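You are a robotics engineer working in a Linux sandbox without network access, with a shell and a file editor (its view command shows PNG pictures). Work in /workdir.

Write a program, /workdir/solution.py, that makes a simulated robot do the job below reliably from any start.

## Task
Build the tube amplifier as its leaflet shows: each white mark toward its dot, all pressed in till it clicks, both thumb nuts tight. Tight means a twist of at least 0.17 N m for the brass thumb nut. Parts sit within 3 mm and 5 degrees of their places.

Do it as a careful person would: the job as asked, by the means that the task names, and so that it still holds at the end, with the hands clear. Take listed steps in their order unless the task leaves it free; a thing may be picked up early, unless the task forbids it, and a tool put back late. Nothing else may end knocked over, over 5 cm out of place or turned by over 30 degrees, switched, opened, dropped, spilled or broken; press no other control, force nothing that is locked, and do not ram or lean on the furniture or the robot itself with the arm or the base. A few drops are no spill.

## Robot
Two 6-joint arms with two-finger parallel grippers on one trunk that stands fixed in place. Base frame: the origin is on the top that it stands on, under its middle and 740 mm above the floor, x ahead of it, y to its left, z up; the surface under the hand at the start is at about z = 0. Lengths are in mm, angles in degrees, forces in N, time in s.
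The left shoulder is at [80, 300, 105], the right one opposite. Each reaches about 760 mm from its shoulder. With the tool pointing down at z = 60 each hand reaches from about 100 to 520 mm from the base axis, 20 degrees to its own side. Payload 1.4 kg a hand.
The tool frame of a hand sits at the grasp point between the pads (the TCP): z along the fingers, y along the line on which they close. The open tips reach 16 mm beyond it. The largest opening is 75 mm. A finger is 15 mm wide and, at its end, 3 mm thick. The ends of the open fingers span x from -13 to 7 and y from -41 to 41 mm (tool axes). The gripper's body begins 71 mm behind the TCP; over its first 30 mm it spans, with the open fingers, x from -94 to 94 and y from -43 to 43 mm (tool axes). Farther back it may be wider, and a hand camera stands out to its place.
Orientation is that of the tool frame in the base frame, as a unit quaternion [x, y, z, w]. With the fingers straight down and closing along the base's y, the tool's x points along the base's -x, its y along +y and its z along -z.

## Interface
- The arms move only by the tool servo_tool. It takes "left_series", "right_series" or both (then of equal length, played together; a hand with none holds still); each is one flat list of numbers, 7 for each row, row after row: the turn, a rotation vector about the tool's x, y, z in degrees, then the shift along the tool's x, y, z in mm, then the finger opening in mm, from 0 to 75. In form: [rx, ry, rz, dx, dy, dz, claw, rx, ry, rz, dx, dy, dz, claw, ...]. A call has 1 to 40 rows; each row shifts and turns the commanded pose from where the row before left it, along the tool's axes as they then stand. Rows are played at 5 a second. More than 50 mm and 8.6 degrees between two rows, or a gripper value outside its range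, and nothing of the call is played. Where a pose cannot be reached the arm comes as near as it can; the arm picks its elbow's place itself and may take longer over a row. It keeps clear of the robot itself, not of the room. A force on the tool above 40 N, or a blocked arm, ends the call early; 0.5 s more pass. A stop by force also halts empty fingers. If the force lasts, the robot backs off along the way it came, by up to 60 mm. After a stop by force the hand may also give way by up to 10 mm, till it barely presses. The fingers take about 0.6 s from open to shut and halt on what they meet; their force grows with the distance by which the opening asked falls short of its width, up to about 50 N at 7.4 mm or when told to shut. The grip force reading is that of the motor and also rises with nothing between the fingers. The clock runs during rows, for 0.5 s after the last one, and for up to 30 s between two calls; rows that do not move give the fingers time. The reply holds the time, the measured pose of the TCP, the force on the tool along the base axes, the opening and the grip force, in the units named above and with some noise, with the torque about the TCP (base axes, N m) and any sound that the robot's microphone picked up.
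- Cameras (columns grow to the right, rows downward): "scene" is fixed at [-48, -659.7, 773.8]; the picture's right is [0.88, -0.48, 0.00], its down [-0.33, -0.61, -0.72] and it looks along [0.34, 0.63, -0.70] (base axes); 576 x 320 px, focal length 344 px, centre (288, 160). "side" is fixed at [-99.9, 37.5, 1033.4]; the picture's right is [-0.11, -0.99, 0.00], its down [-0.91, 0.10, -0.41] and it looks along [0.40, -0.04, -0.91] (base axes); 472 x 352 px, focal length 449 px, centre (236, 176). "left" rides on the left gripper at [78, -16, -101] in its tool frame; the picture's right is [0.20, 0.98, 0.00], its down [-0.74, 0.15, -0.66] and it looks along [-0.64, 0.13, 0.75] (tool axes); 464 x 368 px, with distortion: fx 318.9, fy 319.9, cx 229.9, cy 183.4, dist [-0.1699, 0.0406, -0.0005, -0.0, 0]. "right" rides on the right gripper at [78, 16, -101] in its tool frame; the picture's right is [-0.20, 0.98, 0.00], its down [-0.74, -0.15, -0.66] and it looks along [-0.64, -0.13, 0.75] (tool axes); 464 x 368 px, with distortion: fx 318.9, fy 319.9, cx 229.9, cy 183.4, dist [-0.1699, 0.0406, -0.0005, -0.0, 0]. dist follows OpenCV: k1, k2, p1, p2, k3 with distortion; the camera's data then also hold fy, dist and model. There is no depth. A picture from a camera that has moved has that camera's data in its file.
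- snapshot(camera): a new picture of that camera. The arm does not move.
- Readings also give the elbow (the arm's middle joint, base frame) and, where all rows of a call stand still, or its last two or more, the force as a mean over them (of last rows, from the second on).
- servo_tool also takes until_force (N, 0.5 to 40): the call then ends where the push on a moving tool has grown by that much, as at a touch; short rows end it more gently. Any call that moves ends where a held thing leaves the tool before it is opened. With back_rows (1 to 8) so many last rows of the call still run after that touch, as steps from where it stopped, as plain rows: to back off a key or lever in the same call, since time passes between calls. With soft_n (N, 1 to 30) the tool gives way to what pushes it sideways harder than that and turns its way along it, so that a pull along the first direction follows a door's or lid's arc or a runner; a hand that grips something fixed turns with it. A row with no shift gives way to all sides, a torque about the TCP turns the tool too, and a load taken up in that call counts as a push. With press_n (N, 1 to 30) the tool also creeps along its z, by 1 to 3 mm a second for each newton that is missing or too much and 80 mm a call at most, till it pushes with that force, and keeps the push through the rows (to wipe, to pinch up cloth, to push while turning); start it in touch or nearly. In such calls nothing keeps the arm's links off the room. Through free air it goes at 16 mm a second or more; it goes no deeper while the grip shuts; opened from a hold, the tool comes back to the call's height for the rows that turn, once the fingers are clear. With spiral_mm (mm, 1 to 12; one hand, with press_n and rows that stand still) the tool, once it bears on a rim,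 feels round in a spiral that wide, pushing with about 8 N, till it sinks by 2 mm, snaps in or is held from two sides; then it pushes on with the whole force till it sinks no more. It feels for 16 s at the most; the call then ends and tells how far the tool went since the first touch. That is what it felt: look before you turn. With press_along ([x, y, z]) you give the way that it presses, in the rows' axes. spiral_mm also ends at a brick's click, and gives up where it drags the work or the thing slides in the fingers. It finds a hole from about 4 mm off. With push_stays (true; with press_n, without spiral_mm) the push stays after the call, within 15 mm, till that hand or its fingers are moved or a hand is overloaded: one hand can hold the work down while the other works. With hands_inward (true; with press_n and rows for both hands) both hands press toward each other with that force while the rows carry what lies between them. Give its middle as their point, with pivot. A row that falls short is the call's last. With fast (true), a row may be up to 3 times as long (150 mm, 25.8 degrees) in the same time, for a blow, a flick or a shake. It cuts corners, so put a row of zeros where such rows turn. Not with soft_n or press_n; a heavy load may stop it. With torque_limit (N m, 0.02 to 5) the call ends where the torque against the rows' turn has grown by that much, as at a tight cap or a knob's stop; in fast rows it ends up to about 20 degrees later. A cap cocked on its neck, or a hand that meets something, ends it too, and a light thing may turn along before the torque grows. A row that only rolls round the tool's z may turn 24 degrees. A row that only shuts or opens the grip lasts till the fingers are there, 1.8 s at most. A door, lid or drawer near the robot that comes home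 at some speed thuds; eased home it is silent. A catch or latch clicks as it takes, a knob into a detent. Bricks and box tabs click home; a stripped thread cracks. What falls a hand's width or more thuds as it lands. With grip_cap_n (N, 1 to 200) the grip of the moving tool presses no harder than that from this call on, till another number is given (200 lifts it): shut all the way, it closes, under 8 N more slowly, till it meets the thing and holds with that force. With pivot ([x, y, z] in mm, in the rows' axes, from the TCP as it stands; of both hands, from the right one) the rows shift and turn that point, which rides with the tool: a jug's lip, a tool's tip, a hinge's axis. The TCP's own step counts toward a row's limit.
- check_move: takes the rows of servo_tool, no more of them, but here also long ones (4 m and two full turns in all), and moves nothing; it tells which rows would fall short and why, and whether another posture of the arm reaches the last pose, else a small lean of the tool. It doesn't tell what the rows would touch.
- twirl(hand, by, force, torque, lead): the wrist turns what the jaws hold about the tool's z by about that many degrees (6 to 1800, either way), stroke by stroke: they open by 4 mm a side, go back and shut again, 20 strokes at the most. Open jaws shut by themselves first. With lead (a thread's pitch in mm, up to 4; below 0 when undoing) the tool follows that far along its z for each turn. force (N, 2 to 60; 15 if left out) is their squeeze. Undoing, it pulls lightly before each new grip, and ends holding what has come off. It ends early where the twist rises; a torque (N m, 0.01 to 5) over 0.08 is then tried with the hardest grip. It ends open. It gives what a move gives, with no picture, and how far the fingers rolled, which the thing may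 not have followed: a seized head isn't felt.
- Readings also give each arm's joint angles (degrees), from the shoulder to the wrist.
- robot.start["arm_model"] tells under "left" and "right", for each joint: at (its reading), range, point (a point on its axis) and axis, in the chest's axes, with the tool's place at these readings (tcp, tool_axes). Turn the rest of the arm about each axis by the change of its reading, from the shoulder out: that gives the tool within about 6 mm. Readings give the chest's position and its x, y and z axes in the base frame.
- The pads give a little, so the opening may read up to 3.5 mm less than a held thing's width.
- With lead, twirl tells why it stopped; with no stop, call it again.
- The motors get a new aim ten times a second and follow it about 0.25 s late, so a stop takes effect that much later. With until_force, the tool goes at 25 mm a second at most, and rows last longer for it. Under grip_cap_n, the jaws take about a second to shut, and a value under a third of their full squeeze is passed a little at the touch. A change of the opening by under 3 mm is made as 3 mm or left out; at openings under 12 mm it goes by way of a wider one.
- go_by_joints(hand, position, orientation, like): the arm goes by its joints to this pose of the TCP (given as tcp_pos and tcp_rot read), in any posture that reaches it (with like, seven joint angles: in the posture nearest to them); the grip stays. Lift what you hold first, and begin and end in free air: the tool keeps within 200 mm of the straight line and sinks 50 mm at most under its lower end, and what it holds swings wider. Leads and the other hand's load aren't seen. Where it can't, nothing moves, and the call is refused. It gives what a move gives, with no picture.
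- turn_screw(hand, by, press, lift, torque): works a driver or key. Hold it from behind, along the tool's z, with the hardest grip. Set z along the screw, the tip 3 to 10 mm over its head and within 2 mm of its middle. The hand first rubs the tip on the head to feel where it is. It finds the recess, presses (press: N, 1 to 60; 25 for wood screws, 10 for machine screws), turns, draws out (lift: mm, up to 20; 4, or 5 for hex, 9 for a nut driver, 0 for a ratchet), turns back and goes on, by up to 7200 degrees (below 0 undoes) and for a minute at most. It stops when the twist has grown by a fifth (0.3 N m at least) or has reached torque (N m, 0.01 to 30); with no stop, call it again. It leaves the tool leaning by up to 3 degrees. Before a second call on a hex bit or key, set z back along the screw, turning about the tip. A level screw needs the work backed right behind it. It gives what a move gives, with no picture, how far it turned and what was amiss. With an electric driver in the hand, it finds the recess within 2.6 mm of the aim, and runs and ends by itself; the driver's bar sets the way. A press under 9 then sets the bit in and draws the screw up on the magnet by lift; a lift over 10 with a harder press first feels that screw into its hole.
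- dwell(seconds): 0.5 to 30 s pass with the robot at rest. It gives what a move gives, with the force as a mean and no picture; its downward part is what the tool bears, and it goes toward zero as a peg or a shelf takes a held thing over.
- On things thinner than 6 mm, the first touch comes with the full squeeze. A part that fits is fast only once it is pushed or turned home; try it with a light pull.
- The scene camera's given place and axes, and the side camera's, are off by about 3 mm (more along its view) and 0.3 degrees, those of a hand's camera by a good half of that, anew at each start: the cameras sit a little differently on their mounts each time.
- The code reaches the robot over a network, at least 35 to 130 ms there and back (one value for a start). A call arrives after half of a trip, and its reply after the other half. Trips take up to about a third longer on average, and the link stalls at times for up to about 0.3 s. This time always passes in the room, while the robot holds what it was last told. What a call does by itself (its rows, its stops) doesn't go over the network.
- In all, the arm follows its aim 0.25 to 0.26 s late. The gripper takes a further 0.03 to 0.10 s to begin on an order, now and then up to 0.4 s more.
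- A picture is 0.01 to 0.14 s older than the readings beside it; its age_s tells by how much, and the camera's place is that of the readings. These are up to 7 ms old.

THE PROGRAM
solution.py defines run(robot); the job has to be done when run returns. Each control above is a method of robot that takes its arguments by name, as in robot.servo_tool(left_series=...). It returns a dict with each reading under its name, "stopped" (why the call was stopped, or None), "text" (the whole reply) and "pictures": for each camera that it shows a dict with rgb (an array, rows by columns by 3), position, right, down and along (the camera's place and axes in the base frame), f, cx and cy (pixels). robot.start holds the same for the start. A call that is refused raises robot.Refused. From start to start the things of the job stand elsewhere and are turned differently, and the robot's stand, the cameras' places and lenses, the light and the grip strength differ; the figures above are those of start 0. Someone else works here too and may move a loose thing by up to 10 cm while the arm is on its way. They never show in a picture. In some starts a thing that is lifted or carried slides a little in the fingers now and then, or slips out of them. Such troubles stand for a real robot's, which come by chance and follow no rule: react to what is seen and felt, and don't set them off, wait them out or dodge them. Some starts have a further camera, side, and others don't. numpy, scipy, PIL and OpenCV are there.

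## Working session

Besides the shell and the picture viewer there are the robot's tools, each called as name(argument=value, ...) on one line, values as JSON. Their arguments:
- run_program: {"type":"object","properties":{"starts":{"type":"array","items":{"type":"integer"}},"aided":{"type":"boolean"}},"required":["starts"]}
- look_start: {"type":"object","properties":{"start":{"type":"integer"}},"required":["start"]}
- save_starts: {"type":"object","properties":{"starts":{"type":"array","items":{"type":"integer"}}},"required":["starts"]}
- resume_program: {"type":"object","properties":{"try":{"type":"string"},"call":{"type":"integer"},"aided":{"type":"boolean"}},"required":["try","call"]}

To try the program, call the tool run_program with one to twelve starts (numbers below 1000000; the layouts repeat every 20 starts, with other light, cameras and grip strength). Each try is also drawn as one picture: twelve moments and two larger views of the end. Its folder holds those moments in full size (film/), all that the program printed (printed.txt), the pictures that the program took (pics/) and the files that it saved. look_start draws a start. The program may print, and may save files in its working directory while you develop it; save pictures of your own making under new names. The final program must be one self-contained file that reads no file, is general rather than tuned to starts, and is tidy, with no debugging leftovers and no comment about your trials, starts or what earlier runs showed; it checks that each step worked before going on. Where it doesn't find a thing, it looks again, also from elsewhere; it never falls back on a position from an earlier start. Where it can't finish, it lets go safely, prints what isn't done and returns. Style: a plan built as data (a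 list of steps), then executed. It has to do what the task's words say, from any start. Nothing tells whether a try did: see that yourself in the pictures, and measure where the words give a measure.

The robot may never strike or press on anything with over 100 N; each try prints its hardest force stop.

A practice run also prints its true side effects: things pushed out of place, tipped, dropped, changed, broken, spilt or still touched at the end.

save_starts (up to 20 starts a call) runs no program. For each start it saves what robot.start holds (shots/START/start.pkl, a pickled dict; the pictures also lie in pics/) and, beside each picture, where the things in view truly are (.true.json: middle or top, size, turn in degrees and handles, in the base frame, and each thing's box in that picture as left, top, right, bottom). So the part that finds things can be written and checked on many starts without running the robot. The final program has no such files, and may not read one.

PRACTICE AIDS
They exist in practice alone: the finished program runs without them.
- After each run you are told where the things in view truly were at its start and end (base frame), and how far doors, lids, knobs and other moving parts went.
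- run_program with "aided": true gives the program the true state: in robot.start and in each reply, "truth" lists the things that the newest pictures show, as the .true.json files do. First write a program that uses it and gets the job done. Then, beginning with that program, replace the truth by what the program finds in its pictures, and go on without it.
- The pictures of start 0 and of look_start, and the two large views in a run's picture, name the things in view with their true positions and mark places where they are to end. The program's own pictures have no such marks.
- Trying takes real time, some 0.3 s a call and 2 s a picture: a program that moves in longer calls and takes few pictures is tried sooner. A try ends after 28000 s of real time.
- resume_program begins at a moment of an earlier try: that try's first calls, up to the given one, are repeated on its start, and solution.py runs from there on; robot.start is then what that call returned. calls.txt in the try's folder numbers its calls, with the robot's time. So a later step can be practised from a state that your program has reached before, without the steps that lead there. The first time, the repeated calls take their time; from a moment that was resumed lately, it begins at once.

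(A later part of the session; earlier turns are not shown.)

```bash
cd /workdir; cat src/e_parts.py src/e_search.py src/f_space.py
```

```text
# ---------------------------------------------------------------- the parts

@dataclass(frozen=True, eq=False)
class Kind:
    """A part's shape, from the middle of its body's bottom, turned as it sits on the chassis."""
    name: str
    radius: float
    height: float
    width: float                    # the grip's opening when it is held
    grip: float                     # the height at which it is held
    stands: float = MAT_Z           # the height at which it is laid out
    spigot: float = 0.0             # how far it goes on below its body
    sunk: float = 0.0               # up to what height it is hidden unless it is held
    square: bool = False
    length: float = 0.0             # of a flat bar, how far it runs along y to either side
    holes: tuple = ()               # y, radius
    walls: tuple = ()               # radius, low, high
    rims: tuple = ()                # radius, height: edges that show on the near side
    rings: tuple = ()               # radius, height: edges that show all round
    stripe: tuple = ()              # the white mark on its wall: x, low, high
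    pointer: tuple = ()             # the white mark on its top: from x, to x, half width
    paints: tuple = ()              # colour, radius, height

    @property
    def marked(self):
        return bool(self.stripe or self.pointer)

    def lifted(self):
        """The same kind with nothing of it hidden."""
        return replace(self, sunk=0.0)

    def body(self, eye, spacing=3.0):
        axis = np.zeros(2)
        shapes = [flanks(eye, axis, *wall, 1.3 * spacing) for wall in self.walls]
        shapes += [near_rim(eye, UP * z, radius, 75, spacing) for radius, z in self.rims]
        shapes += [arc(UP * z, radius, spacing=spacing) for radius, z in self.rings]
        if self.square:
            shapes.append(box_edges(eye, self.width / 2 + 0.2, self.height, 1.3 * spacing))
        if self.length:
            corners = [(x * self.radius, y * self.length, self.height)
                       for x, y in ((1, 1), (-1, 1), (-1, -1), (1, -1), (1, 1))]
            shapes += [stroke(start, end, spacing * (2.5 if start[0] == end[0] else 1))
                       for start, end in zip(corners, corners[1:])]
            shapes += [arc((0, y, self.height), radius, spacing=spacing * radius / 6)
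                       for y, radius in self.holes]
        shape = np.vstack(shapes)
        return shape[shape[:, 2] >= self.sunk]

    def outline(self, eye):
        shapes = [self.body(eye)]
        if self.stripe and eye[0] < 2 * self.stripe[0] - 0.4 * abs(eye[1]):
            x, low, high = self.stripe
            shapes += [stroke((x, y, low + 1.5), (x, y, high - 1.5)) for y in (-2.2, 2.2)]
            shapes += [stroke((x, -1, z), (x, 1, z), 1.0) for z in (low, high)]
        if self.pointer:
            (start, end, half), z = self.pointer, self.height + 0.3
            shapes += [stroke((start + 1, y, z), (end - 1, y, z), 2.0) for y in (-half, half)]
            shapes += [stroke((x, -0.5, z), (x, 0.5, z)) for x in (start, end)]
        return np.vstack(shapes)

    def hull(self):
        """Points on its surface."""
        rings = [arc(UP * z, self.radius, spacing=8)[:, :3]
                 for z in np.linspace(0, self.height, int(self.height / 12) + 2)]
        return np.vstack(rings + [-UP * self.spigot])


def box_edges(eye, half, height, spacing, rounding=5.0):
    """The silhouette of a square box with rounded edges."""
    core = np.array([half, half, height / 2]) - rounding
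    shapes = []
    for first, second, along in (np.roll(np.eye(3), shift, 0) for shift in range(3)):
        for one, other in itertools.product((first, -first), (second, -second)):
            middle = UP * height / 2 + (one + other) * core
            facing = (eye - middle) @ one - rounding, (eye - middle) @ other - rounding
            if facing[0] * facing[1] < 0:
                middle += rounding * (abs(facing[1]) * one + abs(facing[0]) * other) / np.hypot(*facing)
                shapes.append(stroke(middle - along * core, middle + along * core, spacing))
    return np.vstack(shapes)


IN_RACK = dict(stands=RACK_Z, spigot=13.5)
TRANSFORMER = Kind("transformer", 29.0, 58.7, 45.8, 37.0, **IN_RACK, square=True,
                   stripe=(-23.3, 5.4, 54.8), pointer=(-19.5, -4.0, 2.1),
                   paints=(("green", 21, 35), ("green", 12, 57)))
CAPACITOR = Kind("capacitor", 17.5, 62.6, 33.8, 39.0, **IN_RACK, walls=((17.35, 5, 56),),
                 rims=((16.4, 0.95),), rings=((13.2, 62.1),), stripe=(-18.25, 1.8, 60.7),
                 pointer=(-17.9, -4.2, 2.1),
                 paints=(("blue", 17, 20), ("blue", 17, 45), ("grey", 8, 62)))
POWER_TUBE = Kind("power tube", 16.3, 80.0, 28.8, 52.0, **IN_RACK,
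                  walls=((15.9, 3, 17), (14.9, 30, 62)),
                  rims=((15.9, 0.5), (12.25, 29.3), (12.25, 64.3), (11.1, 76.9)),
                  stripe=(-16.4, 1.1, 22.4), paints=(("red", 16, 8), ("red", 16, 17)))
RECTIFIER = Kind("rectifier tube", 16.3, 92.0, 28.8, 54.0, **IN_RACK,
                 walls=((15.9, 3, 17), (14.9, 30, 73)),
                 rims=((15.9, 0.5), (12.25, 29.3), (12.25, 76.3), (11.1, 88.9)),
                 stripe=(-16.4, 1.1, 22.4), paints=(("dark", 16, 8), ("dark", 16, 17)))
SMALL_TUBE = Kind("small tube", 10.5, 56.0, 19.3, 36.0, sunk=19.0, walls=((10.55, 9, 45),),
                  rims=((9.55, 6.8), (8.7, 11.5), (8.75, 45.6), (7.35, 53.8)), rings=((7.35, 53.8),),
                  paints=(("slate", 3, 34),))
SHIELD = Kind("shield", 13.9, 53.2, 26.9, 33.0, walls=((13.75, 4, 48),), rims=((14.05, 0.3),),
              rings=((12.07, 53.2), (6.73, 53.2)), paints=(("grey", 9.5, 53), ("dark", 2, 53)))
KNOB = Kind("knob", 15.0, 22.1, 25.1, 16.0, walls=((13.0, 8, 18),), rims=((15.0, 0),),
            rings=((11.9, 22.1),), pointer=(0.0, 13.6, 1.35), paints=(("black", 13, 10),))
NUT = Kind("thumb nut", 12.7, 15.4, 24.0, 13.5, rims=((12.35, 5.5),),
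           rings=((12.35, 15.2), (3.0, 15.4)), paints=(("brass", 8, 15.4),))
BAR = Kind("guard bar", 20.0, 5.0, 39.8, 2.5, stands=21.0, length=142.25,
           holes=((0, 8.8), (32.5, 8.8), (-32.5, 8.8), (65, 8.8), (-65, 8.8), (125, 3.8), (-125, 3.8)))
# How many the kit has of each, the most distinct first.
KIT = {BAR: 1, TRANSFORMER: 2, CAPACITOR: 2, POWER_TUBE: 2, RECTIFIER: 1, NUT: 2, KNOB: 2, SHIELD: 3,
       SMALL_TUBE: 3}
KINDS = tuple(KIT)


@dataclass(eq=False)
class Part:
    kind: Kind
    pose: np.ndarray
    merit: float = 0.0
    turned: bool = False            # whether its mark has been seen
    fitted: bool = False

    @property
    def place(self):
        return self.pose[:3, 3]

    @property
    def pillar(self):
        return (*self.place[:2], self.kind.radius, self.place[2], self.place[2] + self.kind.height)


# ---------------------------------------------------------------- finding parts in a picture

# Colours as ranges of hue, saturation and value.
PAINTS = {"green": ((70, 175), (0.17, 1), (0, 1)), "blue": ((200, 255), (0.33, 1), (0, 1)),
          "red": ((-18, 18), (0.6, 1), (0, 1)), "brass": ((28, 60), (0.55, 1), (0, 1)),
          "black": ((-60, 300), (0, 1), (0, 0.18)), "dark": ((-60, 300), (0, 1), (0, 0.28)),
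          "grey": ((-60, 300), (0, 0.36), (0, 1)), "slate": ((-60, 300), (0, 0.4), (0, 0.4))}


def paint_map(view, paint):
    hsv = cv2.cvtColor(view.image / 255, cv2.COLOR_RGB2HSV)
    hsv[..., 0] = (hsv[..., 0] + 60) % 360 - 60
    low, high = np.array(PAINTS[paint]).T
    return ((hsv >= low) & (hsv <= high)).all(2)


def edge_maps(view):
    """For eight directions, how clearly an edge runs that way near each pixel."""
    dx, dy = (cv2.Sobel(view.image, -1, *order) / 8 for order in ((1, 0), (0, 1)))
    level, maps = 1.5 + 0.03 * view.image.mean(2), []
    for angle in np.radians(np.arange(8) * 22.5):
        across = np.linalg.norm(dy * np.cos(angle) - dx * np.sin(angle), axis=2)
        along = np.linalg.norm(dx * np.cos(angle) + dy * np.sin(angle), axis=2)
        clear = np.clip((across - 1.2 * along) / level - 0.3, 0, 1)
        maps.append(cv2.dilate(clear.astype(np.float32), np.ones((3, 3), np.uint8)))
    return np.stack(maps, -1)


def facing(view, places, points):
    """Points, given for an eye toward -x, turned toward the camera at each of the places."""
    away = (places - view.eye)[:, :2] @ [1, 1j]
    flat = (away / np.abs(away))[:, None] * (points[:, :2] @ [1, 1j])
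    return places[:, None] + np.stack([flat.real, flat.imag, 0 * flat.real + points[:, 2]], -1)


def painted(view, kind, places):
    """At which of the places the kind's colours show."""
    fits = np.ones(len(places), bool)
    for paint, radius, height in kind.paints if len(places) else ():
        pixels = view.pixels(facing(view, places, arc(UP * height, radius, 180, 60, radius / 3)[:, :3]))
        seen = view.shows(pixels)
        fits &= (lookup(view.kept(paint_map, paint), pixels) & seen).sum(1) > 0.45 * seen.sum(1)
    return fits


def matches(view, points, onward, pillars=()):
    """How well each row of outline points, which runs toward onward, lies on edges."""
    pixels = view.pixels(points)
    ways = np.rint(np.angle((view.pixels(onward) - pixels) @ [1, 1j]) * 8 / np.pi).astype(int) % 8
    seen = view.shows(pixels) & ~hidden(view.eye, points, pillars)
    match = np.take_along_axis(lookup(view.kept(edge_maps), pixels), ways[..., None], -1)[..., 0]
    return (match * seen).sum(1) / (seen.sum(1) + 0.3 * (~seen).sum(1))


def likely_poses(view, kind, centre, reach, pillars, count):
    """The upright poses on a centre's level at which the kind's body best matches the picture."""
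    places = centre + grid((-reach, reach), (-reach, reach), (0, 0), spacing=2.5)
    places = places[view.shows(view.pixels(places + UP * kind.height / 2))]
    places = places[~hidden(view.eye, places + UP * 0.7 * kind.height, pillars)]
    places = places[painted(view, kind, places)]
    if not len(places):
        return []

    def rate(shape, spin=np.eye(3)):
        points, onward = (facing(view, places, (shape[:, :3] + step * shape[:, 3:]) @ spin.T)
                          for step in (0, 0.5))
        return matches(view, points, onward, pillars)

    if kind.holes:
        places = places[np.argsort(-rate(arc(UP * kind.height, kind.holes[0][1])))[:40]]
    found = []
    for yaw in range(180) if kind.length else range(0, 90, 9) if kind.square else [0]:
        spin = turn(UP * yaw)
        scores = rate(kind.body(spin.T @ [-180, 0, 200], 5.0), spin)
        found += [(scores[i], places[i], bearing(places[i] - view.eye) + yaw)
                  for i in np.argsort(-scores)[:300] if scores[i] > 0.4]
    poses = []
    for _, place, yaw in sorted(found, key=lambda entry: -entry[0]):
        if len(poses) < count and all(np.linalg.norm(place - pose[:3, 3]) > 7 for pose in poses):
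            poses.append(upright(place, yaw))
    return poses


def turn_to_mark(view, kind, pose, pillars=()):
    """The pose turned so that the white mark lies where the picture shows one; or None."""
    lines = []
    if kind.stripe:
        x, low, high = kind.stripe
        lines.append(np.linspace((x, 0, low + 3), (x, 0, high - 3), 8))
    if kind.pointer:
        start, end, _ = kind.pointer
        lines.append(np.linspace((start + 3, 0, kind.height), (end - 2, 0, kind.height), 5))
    best, found = 0.25, None
    for yaw in range(0, 360, 90 if kind.square else 3):
        turned = pose @ upright((0, 0, 0), yaw)
        front = carry(inverse(turned), view.eye)
        contrasts = []
        for line in lines:
            if line[0, 2] < kind.height and front[0] > 2 * line[0, 0] - 0.3 * abs(front[1]):
                continue
            points = carry(turned, [line + (0, aside, 0) for aside in (0, -4.5, 4.5)])
            pixels = view.pixels(points)
            white = view.colours(pixels).min(2) + 12
            seen = (view.shows(pixels) & ~hidden(view.eye, points, pillars)).all(0)
            if seen.sum() >= 3:
                contrasts.append(np.percentile((1 - white[1:].max(0) / white[0])[seen], 30))
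        if contrasts and max(contrasts) > best:
            best, found = max(contrasts), turned
    return found


def fit_part(view, kind, pose, spread, pillars=(), start=None):
    """The part near this pose, as the picture has it: first its body, then its mark."""
    fit = fit_outline(view, pose if start is None else start, kind.body, spread, (5, 4, 3, 2), pillars,
                      prior=pose)
    turned = turn_to_mark(view, kind, fit.pose, pillars) if kind.marked else None
    if turned is not None:
        prior = pose @ upright((0, 0, 0), yaw_of(inverse(pose) @ turned))
        fit = fit_outline(view, turned, kind.outline, spread, (3, 2), pillars, prior=prior)
    whole = len(kind.body(carry(inverse(fit.pose), view.eye)))
    merit = fit.support * min(1.0, fit.count / (0.6 * whole)) - 0.1 * (kind.marked and turned is None)
    return Part(kind, fit.pose, merit, turned is not None)


def search(view, kind, centre, reach, pillars=(), count=6):
    """The parts of a kind that show near a centre, the surest first."""
    parts = [fit_part(view, kind, pose, [4, 4, 1.5, 0.3, 0.3, 6], pillars)
             for pose in likely_poses(view, kind, centre, reach, pillars, count)]
    return apart(part for part in parts if part.merit > 0.55 and painted(view, kind, part.place[None])[0])


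def apart(parts):
    """The surest of the parts, so that no two stand in one place."""
    kept = []
    for part in sorted(parts, key=lambda part: -part.merit):
        if all(np.linalg.norm((part.place - other.place)[:2]) > 0.7 * (part.kind.radius + other.kind.radius)
               for other in kept):
            kept.append(part)
    return kept


# ---------------------------------------------------------------- room to move

def grid(*spans, spacing=10.0):
    """The points of a box that is given by its spans."""
    ticks = [np.linspace(low, high, int(np.ceil((high - low) / spacing)) + 1) for low, high in spans]
    return np.stack(np.meshgrid(*ticks), -1).reshape(-1, len(spans))


@functools.lru_cache(maxsize=64)
def hand_points(arm, opening):
    """Points on the outside of a hand, in its tool frame."""
    points = [grid((-94, 7), (-50, 50), (-63, -63)), grid((-94, 7), (-43, 43), (-100, -100), spacing=20),
              grid((7, 64), (-25, 25), (-85, -85)), arm.lens[:3, 3] + grid(*[(-16, 16)] * 3)]
    for z in np.linspace(16, -62, 12):
        back = np.interp(z, [-62, 16], [-90, -3])
        thickness = np.interp(z, [-62, -40, -20, 0, 16], [35, 20, 12, 6, 3])
        points += [grid((back, 7), (y, y), (z, z), spacing=8)
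                   for side in (-1, 1) for y in side * (opening / 2 + np.array([0, thickness]))]
    return np.vstack(points)


def block(pose, top, radius=0.0, half=(0.0, 0.0)):
    """An upright obstacle: a rectangle, grown by a radius, from the floor to its top."""
    return (*pose[:2, 3], *pose[:2, 0], *half, radius, top)


def clearance(points, blocks):
    """How near the points come to the blocks; below zero within one."""
    x, y, cosine, sine, half_x, half_y, radius, top = np.array(blocks).T[:, :, None]
    x, y = points[:, 0] - x, points[:, 1] - y
    aside = np.hypot(np.maximum(np.abs(x * cosine + y * sine) - half_x, 0),
                     np.maximum(np.abs(y * cosine - x * sine) - half_y, 0)) - radius
    above = points[:, 2] - top
    outside = np.hypot(np.maximum(aside, 0), np.maximum(above, 0))
    return float(np.where(outside > 0, outside, np.minimum(np.maximum(aside, above), above / 4)).min())


def within_reach(arm, place, yaw, lean):
    """The pose with the least lean, from this one on, that the arm reaches well."""
    poses = (tool_pose(place, yaw, more) for more in np.arange(lean, 60, 3))
    return next((pose for pose in poses if arm.chain.reaches(pose, 5.0)), None)


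def stations(arm, start, goal):
    """Poses by way of which a hand may get from start to goal."""
    found = []
    for pose, back, rise in itertools.product((start, goal), (0, 50, 110), (0, 35, 70, 110, 150)):
        place = pose[:3, 3] + UP * rise - turn(UP * yaw_of(pose))[:, 0] * back
        if (back or rise) and place[2] < 275:
            found.append(within_reach(arm, place, yaw_of(pose), lean_of(pose)))
    for y, z in itertools.product(np.arange(-100, 301, 100) * arm.side, (170, 240)):
        place = np.array([250.0, y, z])
        found.append(within_reach(arm, place, bearing(place - arm.base) / 2, 12))
    return [pose for pose in found if pose is not None]


def route(arm, goal, points, blocks):
    """The poses of a short way to the goal on which the points keep clear of the blocks."""
    start = arm.pose
    least = min(4.0, *(clearance(carry(pose, points), blocks) - 1.5 for pose in (start, goal)))
    nodes = [start, goal] + stations(arm, start, goal)
    places = np.array([carry(node, [(0, 0, 0), (80, 0, -100)]).ravel() for node in nodes])
    costs = np.linalg.norm(places[:, None] - places, axis=2) + 15.0

    def hazard(first, second):
        total = 0.0
        for pose in between(first, second, 12.0, 5.0)[::-1]:
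            carried = carry(pose, points)
            room = clearance(carried, blocks)
            far = np.linalg.norm(gap(start, pose)) > 25
            if room < least or far and not arm.chain.reaches(pose, 1.5):
                return np.inf
            total += 0.5 * max(0.0, 25.0 - room) ** 2 + 0.5 * max(0.0, 75.0 - carried[:, 2].min())
        return total

    checked = set()
    while True:
        lengths, previous = dijkstra(costs, indices=0, return_predecessors=True)
        if not np.isfinite(lengths[1]):
            raise Trouble("the %s hand finds no free way" % arm.name)
        way = [1]
        while way[0]:
            way.insert(0, previous[way[0]])
        legs = [leg for leg in zip(way, way[1:]) if leg not in checked]
        if not legs:
            return [nodes[index] for index in way[1:]]
        for first, second in legs:
            costs[first, second] += hazard(nodes[first], nodes[second])
        checked.update(legs)
```

```bash
cd /workdir; cat src/g_bench.py src/h_hands.py
```

```text
# ---------------------------------------------------------------- what is on the bench

# Places in the chassis' frame (y to the arm's own side), yaws and leans of calibrating looks.
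CALIBRATING_LOOKS = [((-95, 20, 110), 0, 10), ((-55, 10, 105), -50, 14), ((-30, 20, 110), 20, 20),
                     ((-115, 100, 90), -30, 4), ((-125, 200, 130), -45, 10),
                     ((-60, 245, 110), -65, 18)]
# Places in the chassis' frame at which the arms look for parts.
SURVEY_SPOTS = [(-30, 340), (-50, 260), (-140, 220), (-150, 40)]
# The heights on which a part that has been moved may stand.
LEVELS = (0.0, MAT_Z, RACK_Z)


class Bench:
    """The arms, and what is known of the chassis and the parts."""

    def __init__(self, robot):
        self.link = Link(robot)
        self.arms = {hand: Arm(self.link, hand) for hand in HANDS}
        self.chassis, self.parts = None, []
        self.missed = []

    def on_chassis(self, x, y, z=0.0):
        return self.chassis @ upright((x, y, z))

    def blocks(self, *ignored):
        """All that the hands have to keep clear of."""
        spot = self.on_chassis
        floor = max([MAT_Z] + [kind.stands + kind.height + 5 for kind in KINDS if self.lacking(kind)])
        blocks = [block(np.eye(4), floor, half=(2000, 2000)),
                  block(spot(-2, 0), DECK_Z + 4, half=(97, 173)),
                  block(spot(400, 0), 500, half=(210, 2000))]
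        for places, radius, top in ((SOCKETS, SOCKET_R, SOCKET_Z), (COLLARS, COLLAR_R, COLLAR_Z),
                                    (SHAFTS, SHAFT_R, SHAFT_Z), (POSTS, POST_R, POST_Z),
                                    (POSTS, STUD_R, STUD_Z)):
            blocks += [block(spot(*place), DECK_Z + top, radius) for place in places]
        held = [arm.part for arm in self.arms.values()]
        for part in self.parts:
            if part not in ignored and part not in held:
                blocks.append(block(part.pose, part.pillar[4], part.kind.radius, (0, part.kind.length)))
        return blocks

    def pillars(self, *ignored):
        """All that may hide something."""
        held = [arm.part for arm in self.arms.values()]
        posts = [(*self.on_chassis(*post)[:2, 3], POST_R - 1, DECK_Z, DECK_Z + POST_Z) for post in POSTS]
        box = [(*self.on_chassis(x, y)[:2, 3], radius, 0, DECK_Z - 2) for x, y, radius in
               [(0, y, 92) for y in (-78, -26, 26, 78)] + [(x, y, 30) for x in (-64, 60) for y in (-140, 140)]]
        return posts + box + [part.pillar for part in self.parts if part not in ignored and part not in held]

    def travel(self, arm, goal, *ignored):
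        """Takes a hand, with what it holds, to a pose by a free way."""
        points = hand_points(arm, max(arm.opening, arm.claw))
        if arm.part:
            points = np.vstack([points, carry(arm.hold, arm.part.kind.hull())])
        arm.move(*route(arm, goal, points, self.blocks(*ignored)), rest=1)

    def park(self, arm):
        self.travel(arm, within_reach(arm, arm.rest, 0, 12))

    def outlook(self, arm, point, heading, distance):
        """A free pose from which the camera sees a point, from about this heading and distance."""
        blocks, points, choices = self.blocks(), hand_points(arm, arm.OPEN), []
        for aside, lean, further, lower in itertools.product(
                range(-90, 91, 15), range(0, 33, 8), (-30, 0, 30, 60, 100), (-8, 0, 7)):
            sight = turn([0, lower - 25, 0]) @ [0, 0.08 * arm.side, 1] * (distance + further)
            pose = tool_pose((0, 0, 0), heading + aside, lean)
            pose = shifted(pose, point - carry(pose, arm.lens[:3, 3] + sight))
            cost = abs(aside) + abs(further) / 2 + lean / 2 + 3 * abs(lower)
            choices.append((cost, len(choices), pose))
        for _, _, pose in sorted(choices):
            if arm.chain.reaches(pose, 4.0) and clearance(carry(pose, points), blocks) > 18:
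                return pose
        raise Trouble("the %s hand finds no place to look from" % arm.name)

    def first_sight(self, arm):
        """Looks round from high up till the chassis shows."""
        for y, yaw in ((50, -10), (150, -25), (-40, 0), (220, 0), (100, 15)):
            arm.move(within_reach(arm, (245, arm.side * y, 220), arm.side * yaw, 12), rest=1)
            view = arm.look()
            fit = find_chassis(view)
            if fit:
                return view, inverse(view.pose) @ fit.pose
        raise Trouble("the chassis is not to be seen")

    def calibrate(self):
        """Finds the chassis, and learns from it how each arm's readings err."""
        for arm in self.arms.values():
            risen = within_reach(arm, arm.pose[:3, 3] + (-25, 0, 50), 0, 8)
            arm.move(risen, within_reach(arm, arm.rest, 0, 12))
        sightings = []
        for arm in self.arms.values():
            sightings.append(self.first_sight(arm))
            for (x, y, z), yaw, lean in CALIBRATING_LOOKS:
                self.chassis = calibrate(self.arms, sightings)
                pose = within_reach(arm, self.on_chassis(x, arm.side * y, z)[:3, 3],
                                    yaw_of(self.chassis) + arm.side * yaw, lean)
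                if pose is None:
                    continue
                self.travel(arm, pose)
                view = arm.look()
                fit = find_chassis(view) or track_chassis(view, self.chassis, 3.0)
                if fit:
                    sightings.append((view, inverse(view.pose) @ fit.pose))
            self.park(arm)
        self.chassis = calibrate(self.arms, sightings)

    def loose(self, kind):
        return [part for part in self.parts if part.kind is kind and not part.fitted]

    def lacking(self, kind):
        return KIT[kind] - sum(part.kind is kind for part in self.parts)

    def is_free(self, part):
        """Whether a part could stand here, given all else that is known."""
        probe = part.place[None] + UP * 12
        return clearance(probe, self.blocks(part)[1:]) > 0.6 * part.kind.radius

    def take_stock(self, views, kind, levels, near=None):
        """Adds the parts of a kind that are lacking, as far as these views show them."""
        found = []
        for level in levels:
            seen = []
            for view in views:
                centre = view.at_height(view.centre * [1, 0.65], level) if near is None else near
                seen += filter(self.is_free, search(view, kind, np.r_[centre[:2], level],
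                                                    240 if near is None else 130, self.pillars()))
            for part in apart(seen):
                merit = sum(other.merit - 0.45 for other in seen
                            if np.linalg.norm(other.place - part.place) < (7 if len(levels) == 1 else 4))
                found.append(replace(part, merit=merit + 0.1 * (level == kind.stands) - 0.1))
        self.parts += [part for part in apart(found) if part.merit > 0.2][:self.lacking(kind)]

    def look_at(self, arm, point, aside=0.0):
        self.travel(arm, self.outlook(arm, point, yaw_of(self.chassis) + aside, 250))
        return arm.look()

    def arm_for(self, place):
        """The arm on a place's side, with the other one out of its way."""
        arm = self.arms["left" if carry(inverse(self.chassis), place)[1] > 0 else "right"]
        self.give_room(arm)
        return arm

    def give_room(self, arm):
        for other in self.arms.values():
            if other is not arm and np.linalg.norm(other.pose[:3, 3] - other.rest) > 30:
                self.park(other)

    def survey(self, aside=0.0):
        """Looks over the mat for all parts that are lacking."""
        views = []
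        for arm in self.arms.values():
            self.give_room(arm)
            views += [self.look_at(arm, self.on_chassis(x, arm.side * y, -30)[:3, 3], arm.side * aside)
                      for x, y in SURVEY_SPOTS]
        for kind in filter(self.lacking, KINDS):
            self.take_stock(views, kind, {kind.stands, *LEVELS} if aside else [kind.stands])

    def miss(self, part):
        """Notes that a part is not where it was."""
        self.parts.remove(part)
        self.missed.append(part)

    def gather(self):
        """Looks for what is lacking: round where it was last, then everywhere, from several sides."""
        while self.missed:
            part = self.missed.pop()
            arm, views = self.arm_for(part.place), []
            for shift, aside in (((0, 0), 25), ((-50, 0), -25), ((30, 60), 0), ((30, -60), 0)):
                views.append(self.look_at(arm, np.r_[part.place[:2] + shift, RACK_Z], aside))
                if len(views) > 1:
                    self.take_stock(views, part.kind, {part.kind.stands, *LEVELS}, part.place)
                if not self.lacking(part.kind):
                    break
        for aside in (0, -35, 30):
            if any(map(self.lacking, KINDS)):
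                self.survey(aside)
# ---------------------------------------------------------------- taking and fitting parts

# The point between the pads through which a held part's axis runs.
PAD = np.array([1.0, 0.0, 8.0])


# Shifts (toward the rear, to the left) and turns with which a part that does not go in is tried.
TRIES = [(0, 0, 0), (0, 0, 0), (1.5, 0, 0), (-1.5, 0, 0), (0, 1.3, 2), (0, -1.3, -2), (3, 0, 2),
         (-3, 0, -2), (1.8, 1.5, -3), (-1.8, -1.5, 3), (1.8, -1.5, 0), (-1.8, 1.5, 0)]


@dataclass(frozen=True)
class Slot:
    """Where a part belongs, in the chassis' frame."""
    kind: Kind
    place: tuple
    seat: float                     # the height of the part when it is home
    rim: float                      # how much higher it stands when it is caught on the rim
    over: float = 0.0               # how much higher still it has to come in
    clicks: bool = True

    def __str__(self):
        side = "left" if self.place[1] > 0 else "right" if self.place[1] < 0 else "middle"
        return "%s %s" % (side, self.kind.name)


def grasp_of(kind, yaw, lean):
    """A hand's pose in the frame of the part that it holds."""
    return tool_pose(UP * kind.grip, yaw, lean) @ frame(-PAD)


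def squared_up(kind, hold):
    """A part's pose in the hand once the pads have centred it."""
    axis = hold[:3, 2] * [1, 0, 1]
    rotation = turn(np.degrees(np.cross(hold[:3, 2], axis / np.linalg.norm(axis)))) @ hold[:3, :3]
    if kind.square:
        rotation = rotation @ turn(UP * ((bearing(rotation[1]) + 45) % 90 - 45))
    middle = carry(hold, UP * kind.grip) * [1, 0, 1]
    return frame(middle - rotation[:, 2] * kind.grip, rotation)


def fit_held(view, kind, hold, pillars=()):
    """A held part as the picture has it, near the pose that it had in the hand."""
    pose, across = view.tool @ hold, view.tool[:3, 1]
    axes = np.array([np.cross(across, pose[:3, 2]), across, pose[:3, 2]])
    swing = np.radians(np.cross(np.eye(3), pose[:3, 2] * kind.grip)).T
    spread = np.array([1.2, 2.0, 1.2, 0.5, 1.2, 1.0 if kind.square else 3.0])
    whiten = np.block([[axes, axes @ swing], [np.zeros((3, 3)), axes]]) / spread[:, None]
    depth = np.r_[unit(pose[:3, 3] - view.eye), 0, 0, 0] / (0.025 * kind.height)
    return fit_part(view, kind.lifted, pose, np.vstack([whiten, depth]), pillars)


def slid_holds(view, kind, hold, count=5):
    """The likeliest poses in the hand of a part that has slid and swung between the pads."""
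    shape = kind.lifted.body(carry(inverse(view.tool @ hold), view.eye), 4.0)
    slides = grid((-15, 15), (0, 0), (-15, 24), spacing=1.0)
    middle, found = frame(carry(hold, UP * kind.grip)), []
    unlikely = 0.02 * np.abs(slides @ hold[:3, :2]).sum(1) + 0.002 * np.abs(slides @ hold[:3, 2])
    for swing in range(-30, 31, 3):
        swung = nudged(middle, np.array([0, 0, 0, 0, swing, 0])) @ inverse(middle) @ hold
        points, onward = (carry(view.tool, carry(swung, shape[:, :3] + step * shape[:, 3:]) + slides[:, None])
                          for step in (0, 0.5))
        doubts = unlikely + 0.003 * abs(swing)
        scores = matches(view, points, onward) - doubts
        best = scores.argmax()
        found.append((scores[best], shifted(swung, slides[best]), doubts[best]))
    return [entry[1:] for entry in sorted(found, key=lambda entry: -entry[0])[:count]]


class Hands(Bench):
    """Takes parts and fits them."""

    def ease(self, arm, kind, pose, rise, blocks):
        """How awkward it is to hold a part from this pose, and to come and go from above."""
        if not (arm.chain.reaches(shifted(pose, UP * rise), 2.5) and arm.chain.reaches(pose, 4.0)):
            return np.inf
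        points = carry(pose, hand_points(arm, kind.width + 16))
        room = clearance(points, blocks[1:])
        return np.inf if room < 3 else 0.25 * max(0.0, 12.0 - room) ** 2

    def strain(self, arm, pose, point):
        """How far the wrist is wound by pressing down at a point."""
        joints = arm.chain.joints_for(pose)
        wound = arm.chain.wound(joints, point - pose[:3, 3], -35.0 * UP)
        return np.linalg.norm(wound[3:]) if arm.chain.margin(joints + wound) > 1 else np.inf

    def choose_grasp(self, arm, part, home, rise, least_lean=6):
        """The cost, the grasp and the part's pose at home for the easiest way to bring it there."""
        kind, blocks = part.kind, self.blocks(part, *self.beneath(home))
        start = upright(part.place, yaw_of(part.pose if kind.marked else self.chassis))
        yaws = (-90, 0, 90) if kind.square else range(-90, 91, 10)
        best = (np.inf, None, None)
        for lean in range(least_lean, 43, 4):
            takes, gives = [], []
            for yaw in yaws:
                grasp, aside = grasp_of(kind, yaw, lean), (yaw / 40) ** 2 + bool(kind.stripe) * (yaw / 30) ** 4
                takes.append(self.ease(arm, kind, start @ grasp, 35, blocks) + aside / 2)
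                gives.append(self.ease(arm, kind, home @ grasp, rise, blocks) + aside / 2)
                if np.isfinite(gives[-1]):
                    gives[-1] += self.strain(arm, home @ grasp, home[:3, 3])
            for (i, take), (j, give) in itertools.product(enumerate(takes), enumerate(gives)):
                if (i == j or not kind.marked) and take + give < best[0]:
                    best = (take + give, inverse(part.pose) @ start @ grasp_of(kind, yaws[i], lean),
                            home @ upright((0, 0, 0), yaws[j] - yaws[i]) @ inverse(start) @ upright(part.place, yaw_of(part.pose)))
        return best

    def beneath(self, pose):
        return [part for part in self.parts if np.linalg.norm((part.place - pose[:3, 3])[:2]) < 5]

    def sight_part(self, arm, part, reach):
        """Brings a standing part's pose up to date, if it shows within reach of its place."""
        view, pillars = arm.look(), self.pillars(part)
        for seen in search(view, part.kind, part.place, reach, pillars, 4):
            seen.fitted = part.fitted
            if not seen.turned:
                seen.pose = seen.pose @ upright((0, 0, 0), yaw_of(part.pose) - yaw_of(seen.pose))
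            part.pose, part.turned, part.merit = seen.pose, seen.turned or part.turned, seen.merit
            return True
        return False

    def pick(self, arm, part, grasp):
        """Takes a standing part and lifts it clear."""
        kind = part.kind
        arm.claw = min(arm.OPEN, kind.width + 24)

        def over(rise, back=0.0):
            pose = upright(part.place, yaw_of(part.pose)) @ grasp @ frame((0, -arm.middle, 0))
            place = pose[:3, 3] + UP * rise - turn(UP * yaw_of(pose))[:, 0] * back
            return within_reach(arm, place, yaw_of(pose), lean_of(pose)) if back else frame(place, pose[:3, :3])

        planned = part.pose
        self.travel(arm, next(pose for pose in (over(kind.height - kind.grip + 25, back) for back in (30, 15, 0)) if pose is not None))
        for rise, reach in ((20, 15), (0, 6)):
            if not self.sight_part(arm, part, reach):
                self.miss(part)
                raise Trouble("the %s is not where it was" % kind.name)
            say('  seen', round(part.merit, 2), gap(planned, part.pose))
            arm.move(over(rise), step=10, rest=1)
        arm.settle(over(0), 1.2, 3)
        arm.fingers(0, 4)
        if abs(arm.opening - kind.width) > 3:
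            raise Trouble("the fingers missed the %s" % kind.name)
        arm.part, arm.hold = part, squared_up(kind, inverse(arm.pose) @ part.pose)
        arm.taken = shifted(arm.hold, [0, arm.middle, 0])
        arm.nudge(UP * (kind.spigot + 22), step=6)
        self.sight_held(arm, arm.look())
        arm.middle += 0.6 * (carry(arm.hold, UP * kind.grip)[1] - arm.middle)

    def sight_held(self, arm, view):
        """Brings the pose of the part in the hand up to date."""
        kind = arm.part.kind
        if abs(arm.opening - kind.width) > 3:
            raise Trouble("the %s is lost" % kind.name)
        seen = fit_held(view, kind, arm.taken)
        if seen.merit < 0.7:
            bar = seen.merit + 0.15
            for hold, doubt in slid_holds(view, kind, arm.taken):
                other = fit_held(view, kind, hold)
                if other.merit - doubt > bar:
                    seen, bar = other, other.merit - doubt
                    say('  SLID', gap(arm.taken, inverse(view.tool) @ other.pose))
                    arm.taken = inverse(view.tool) @ other.pose
        say('  held', view.n, round(seen.merit, 2), gap(arm.taken, inverse(view.tool) @ seen.pose))
        if seen.merit > 0.5:
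            arm.hold = inverse(view.tool) @ seen.pose

    def sight_chassis(self, view, otherwise=np.eye(4)):
        """How the chassis appears displaced in this view."""
        covered = [socket for socket in SOCKETS + COLLARS if self.beneath(self.on_chassis(*socket))]
        held = [Part(arm.part.kind, view.tool @ arm.hold).pillar for arm in self.arms.values() if arm.part]
        fit = track_chassis(view, self.chassis, 1.0, self.pillars() + held, covered)
        say('  chassis', view.n, fit and (fit.count, round(fit.support, 2), gap(self.chassis, fit.pose)))
        return fit.pose @ inverse(self.chassis) if fit else otherwise

    def insert(self, arm, slot, home):
        """Steers the held part into its slot, till it rests there. Tells where its home truly is."""
        def hand_at(rise):
            return shifted(target, UP * rise) @ inverse(arm.hold)

        seen, target, start = np.eye(4), home, slot.rim + slot.over
        approach = hand_at(start + 22)
        self.travel(arm, approach if arm.chain.reaches(approach) else hand_at(start + 10))
        for x, y, yaw in TRIES:
            for rise, within in ((start + 7, 2.5), (start + 4, 1.0)):
                view = arm.look()
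                self.sight_held(arm, view)
                seen = self.sight_chassis(view, seen)
                target = nudged(seen @ home, np.array([x, y, 0, 0, 0, yaw]))
                arm.settle(hand_at(rise), within)
            self.lower(arm, target)
            if self.press(arm, target, (6, 10)) < 6.5:
                return target
            arm.look()
            start = slot.rim
            arm.move(hand_at(start + 6), step=5)
        raise Trouble("the %s does not go in" % slot)

    def lower(self, arm, home, weight=1.0):
        """Lets the held part down in small steps, keeping it over its home, till it bears.

        The hand's aim is then left by weight below where the hand is.
        """
        asked = rise = gap(home, arm.pose @ arm.hold)[2]
        while rise - asked < 4.0 and asked > -1.0:
            miss = gap(arm.pose, shifted(home, UP * rise) @ inverse(arm.hold))
            arm.nudge(0.6 * miss - [0, 0, 2.5, 0, 0, 0], step=2.0)
            asked, rise = asked - 2.5, gap(home, arm.pose @ arm.hold)[2]
            say('  down', round(asked, 1), gap(home, arm.pose @ arm.hold), arm.read('contact_force'))
        arm.nudge(UP * max(0.0, rise - asked - weight))

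    def press(self, arm, home, forces):
        """Presses straight down, ever harder till a click. Tells how far above home the part is."""
        rest, lever = arm.aim, home[:3, 3] - arm.pose[:3, 3]
        last, rise = 0, gap(home, arm.pose @ arm.hold)[2]
        for force in forces:
            if self.link.heard("snap") or rise < -9:
                break
            arm.play([arm.chain.loaded(rest, lever, -UP * push) for push in np.arange(last + 2, force + 1, 2)], 1)
            sunk = rise - gap(home, arm.pose @ arm.hold)[2]
            rest, last, rise = shifted(rest, -UP * sunk), force, rise - sunk
            say('  press', force, gap(home, arm.pose @ arm.hold), arm.read('contact_force'), self.link.sounds)
        rest = shifted(rest, UP * 0.08 * last)
        arm.play([arm.chain.loaded(rest, lever, -UP * push) for push in np.linspace(last, 0, 5)[1:]])
        return rise

    def let_go(self, arm, pose):
        """Leaves the held part at a pose and draws back."""
        part = arm.part
        arm.fingers(part.kind.width + 14, 3)
        part.pose, arm.part, arm.hold = pose, None, None
        rise = part.kind.height - part.kind.grip + 20
        up = within_reach(arm, arm.pose[:3, 3] + UP * rise, yaw_of(arm.pose), lean_of(arm.pose))
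        arm.move(shifted(arm.pose, UP * 10) if up is None else up, step=8, rest=1)

    def set_down(self, arm, pose):
        """Stands the held part on a free place."""
        self.travel(arm, shifted(pose, UP * 25) @ inverse(arm.hold))
        self.sight_held(arm, arm.look())
        arm.move(shifted(pose, UP * 6) @ inverse(arm.hold), step=6)
        self.lower(arm, shifted(pose, UP * -5))
        self.let_go(arm, pose)

    def is_home(self, arm, part):
        """Whether the part shows where it belongs."""
        view = arm.look()
        home = self.sight_chassis(view) @ part.pose
        seen = fit_part(view, part.kind, home, [1, 1, 2, 1, 1, 3], self.pillars(part))
        miss = gap(home, seen.pose)
        say('  home', view.n, round(seen.merit, 2), seen.turned, miss)
        return seen.merit > 0.5 and np.linalg.norm(miss[:3]) < 3

    def fit(self, slot):
        home = self.on_chassis(*slot.place, slot.seat)
        part = min(self.loose(slot.kind), key=lambda part: np.linalg.norm(part.place - home[:3, 3]))
        arm = self.arm_for(part.place)
        cost, grasp, goal = self.choose_grasp(arm, part, home, slot.rim + slot.over + 12)
        if not np.isfinite(cost):
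            raise Trouble("there is no way to hold the %s" % slot)
        say(slot, arm.name, round(cost, 1), 'yaw', round(yaw_of(part.pose @ grasp)), round(yaw_of(goal @ grasp)), 'lean', round(lean_of(grasp)))
        self.pick(arm, part, grasp)
        save_state(self, 'picked')
        self.link.sounds.clear()
        seat = self.insert(arm, slot, goal)
        arm.look()
        self.press(arm, seat, (14, 18, 22, 26, 30, 34, 38) if slot.clicks else (14, 20))
        say('RESULT', slot, self.link.sounds)
        arm.look()
        self.let_go(arm, goal)
        part.fitted = True
        self.is_home(arm, part)
```

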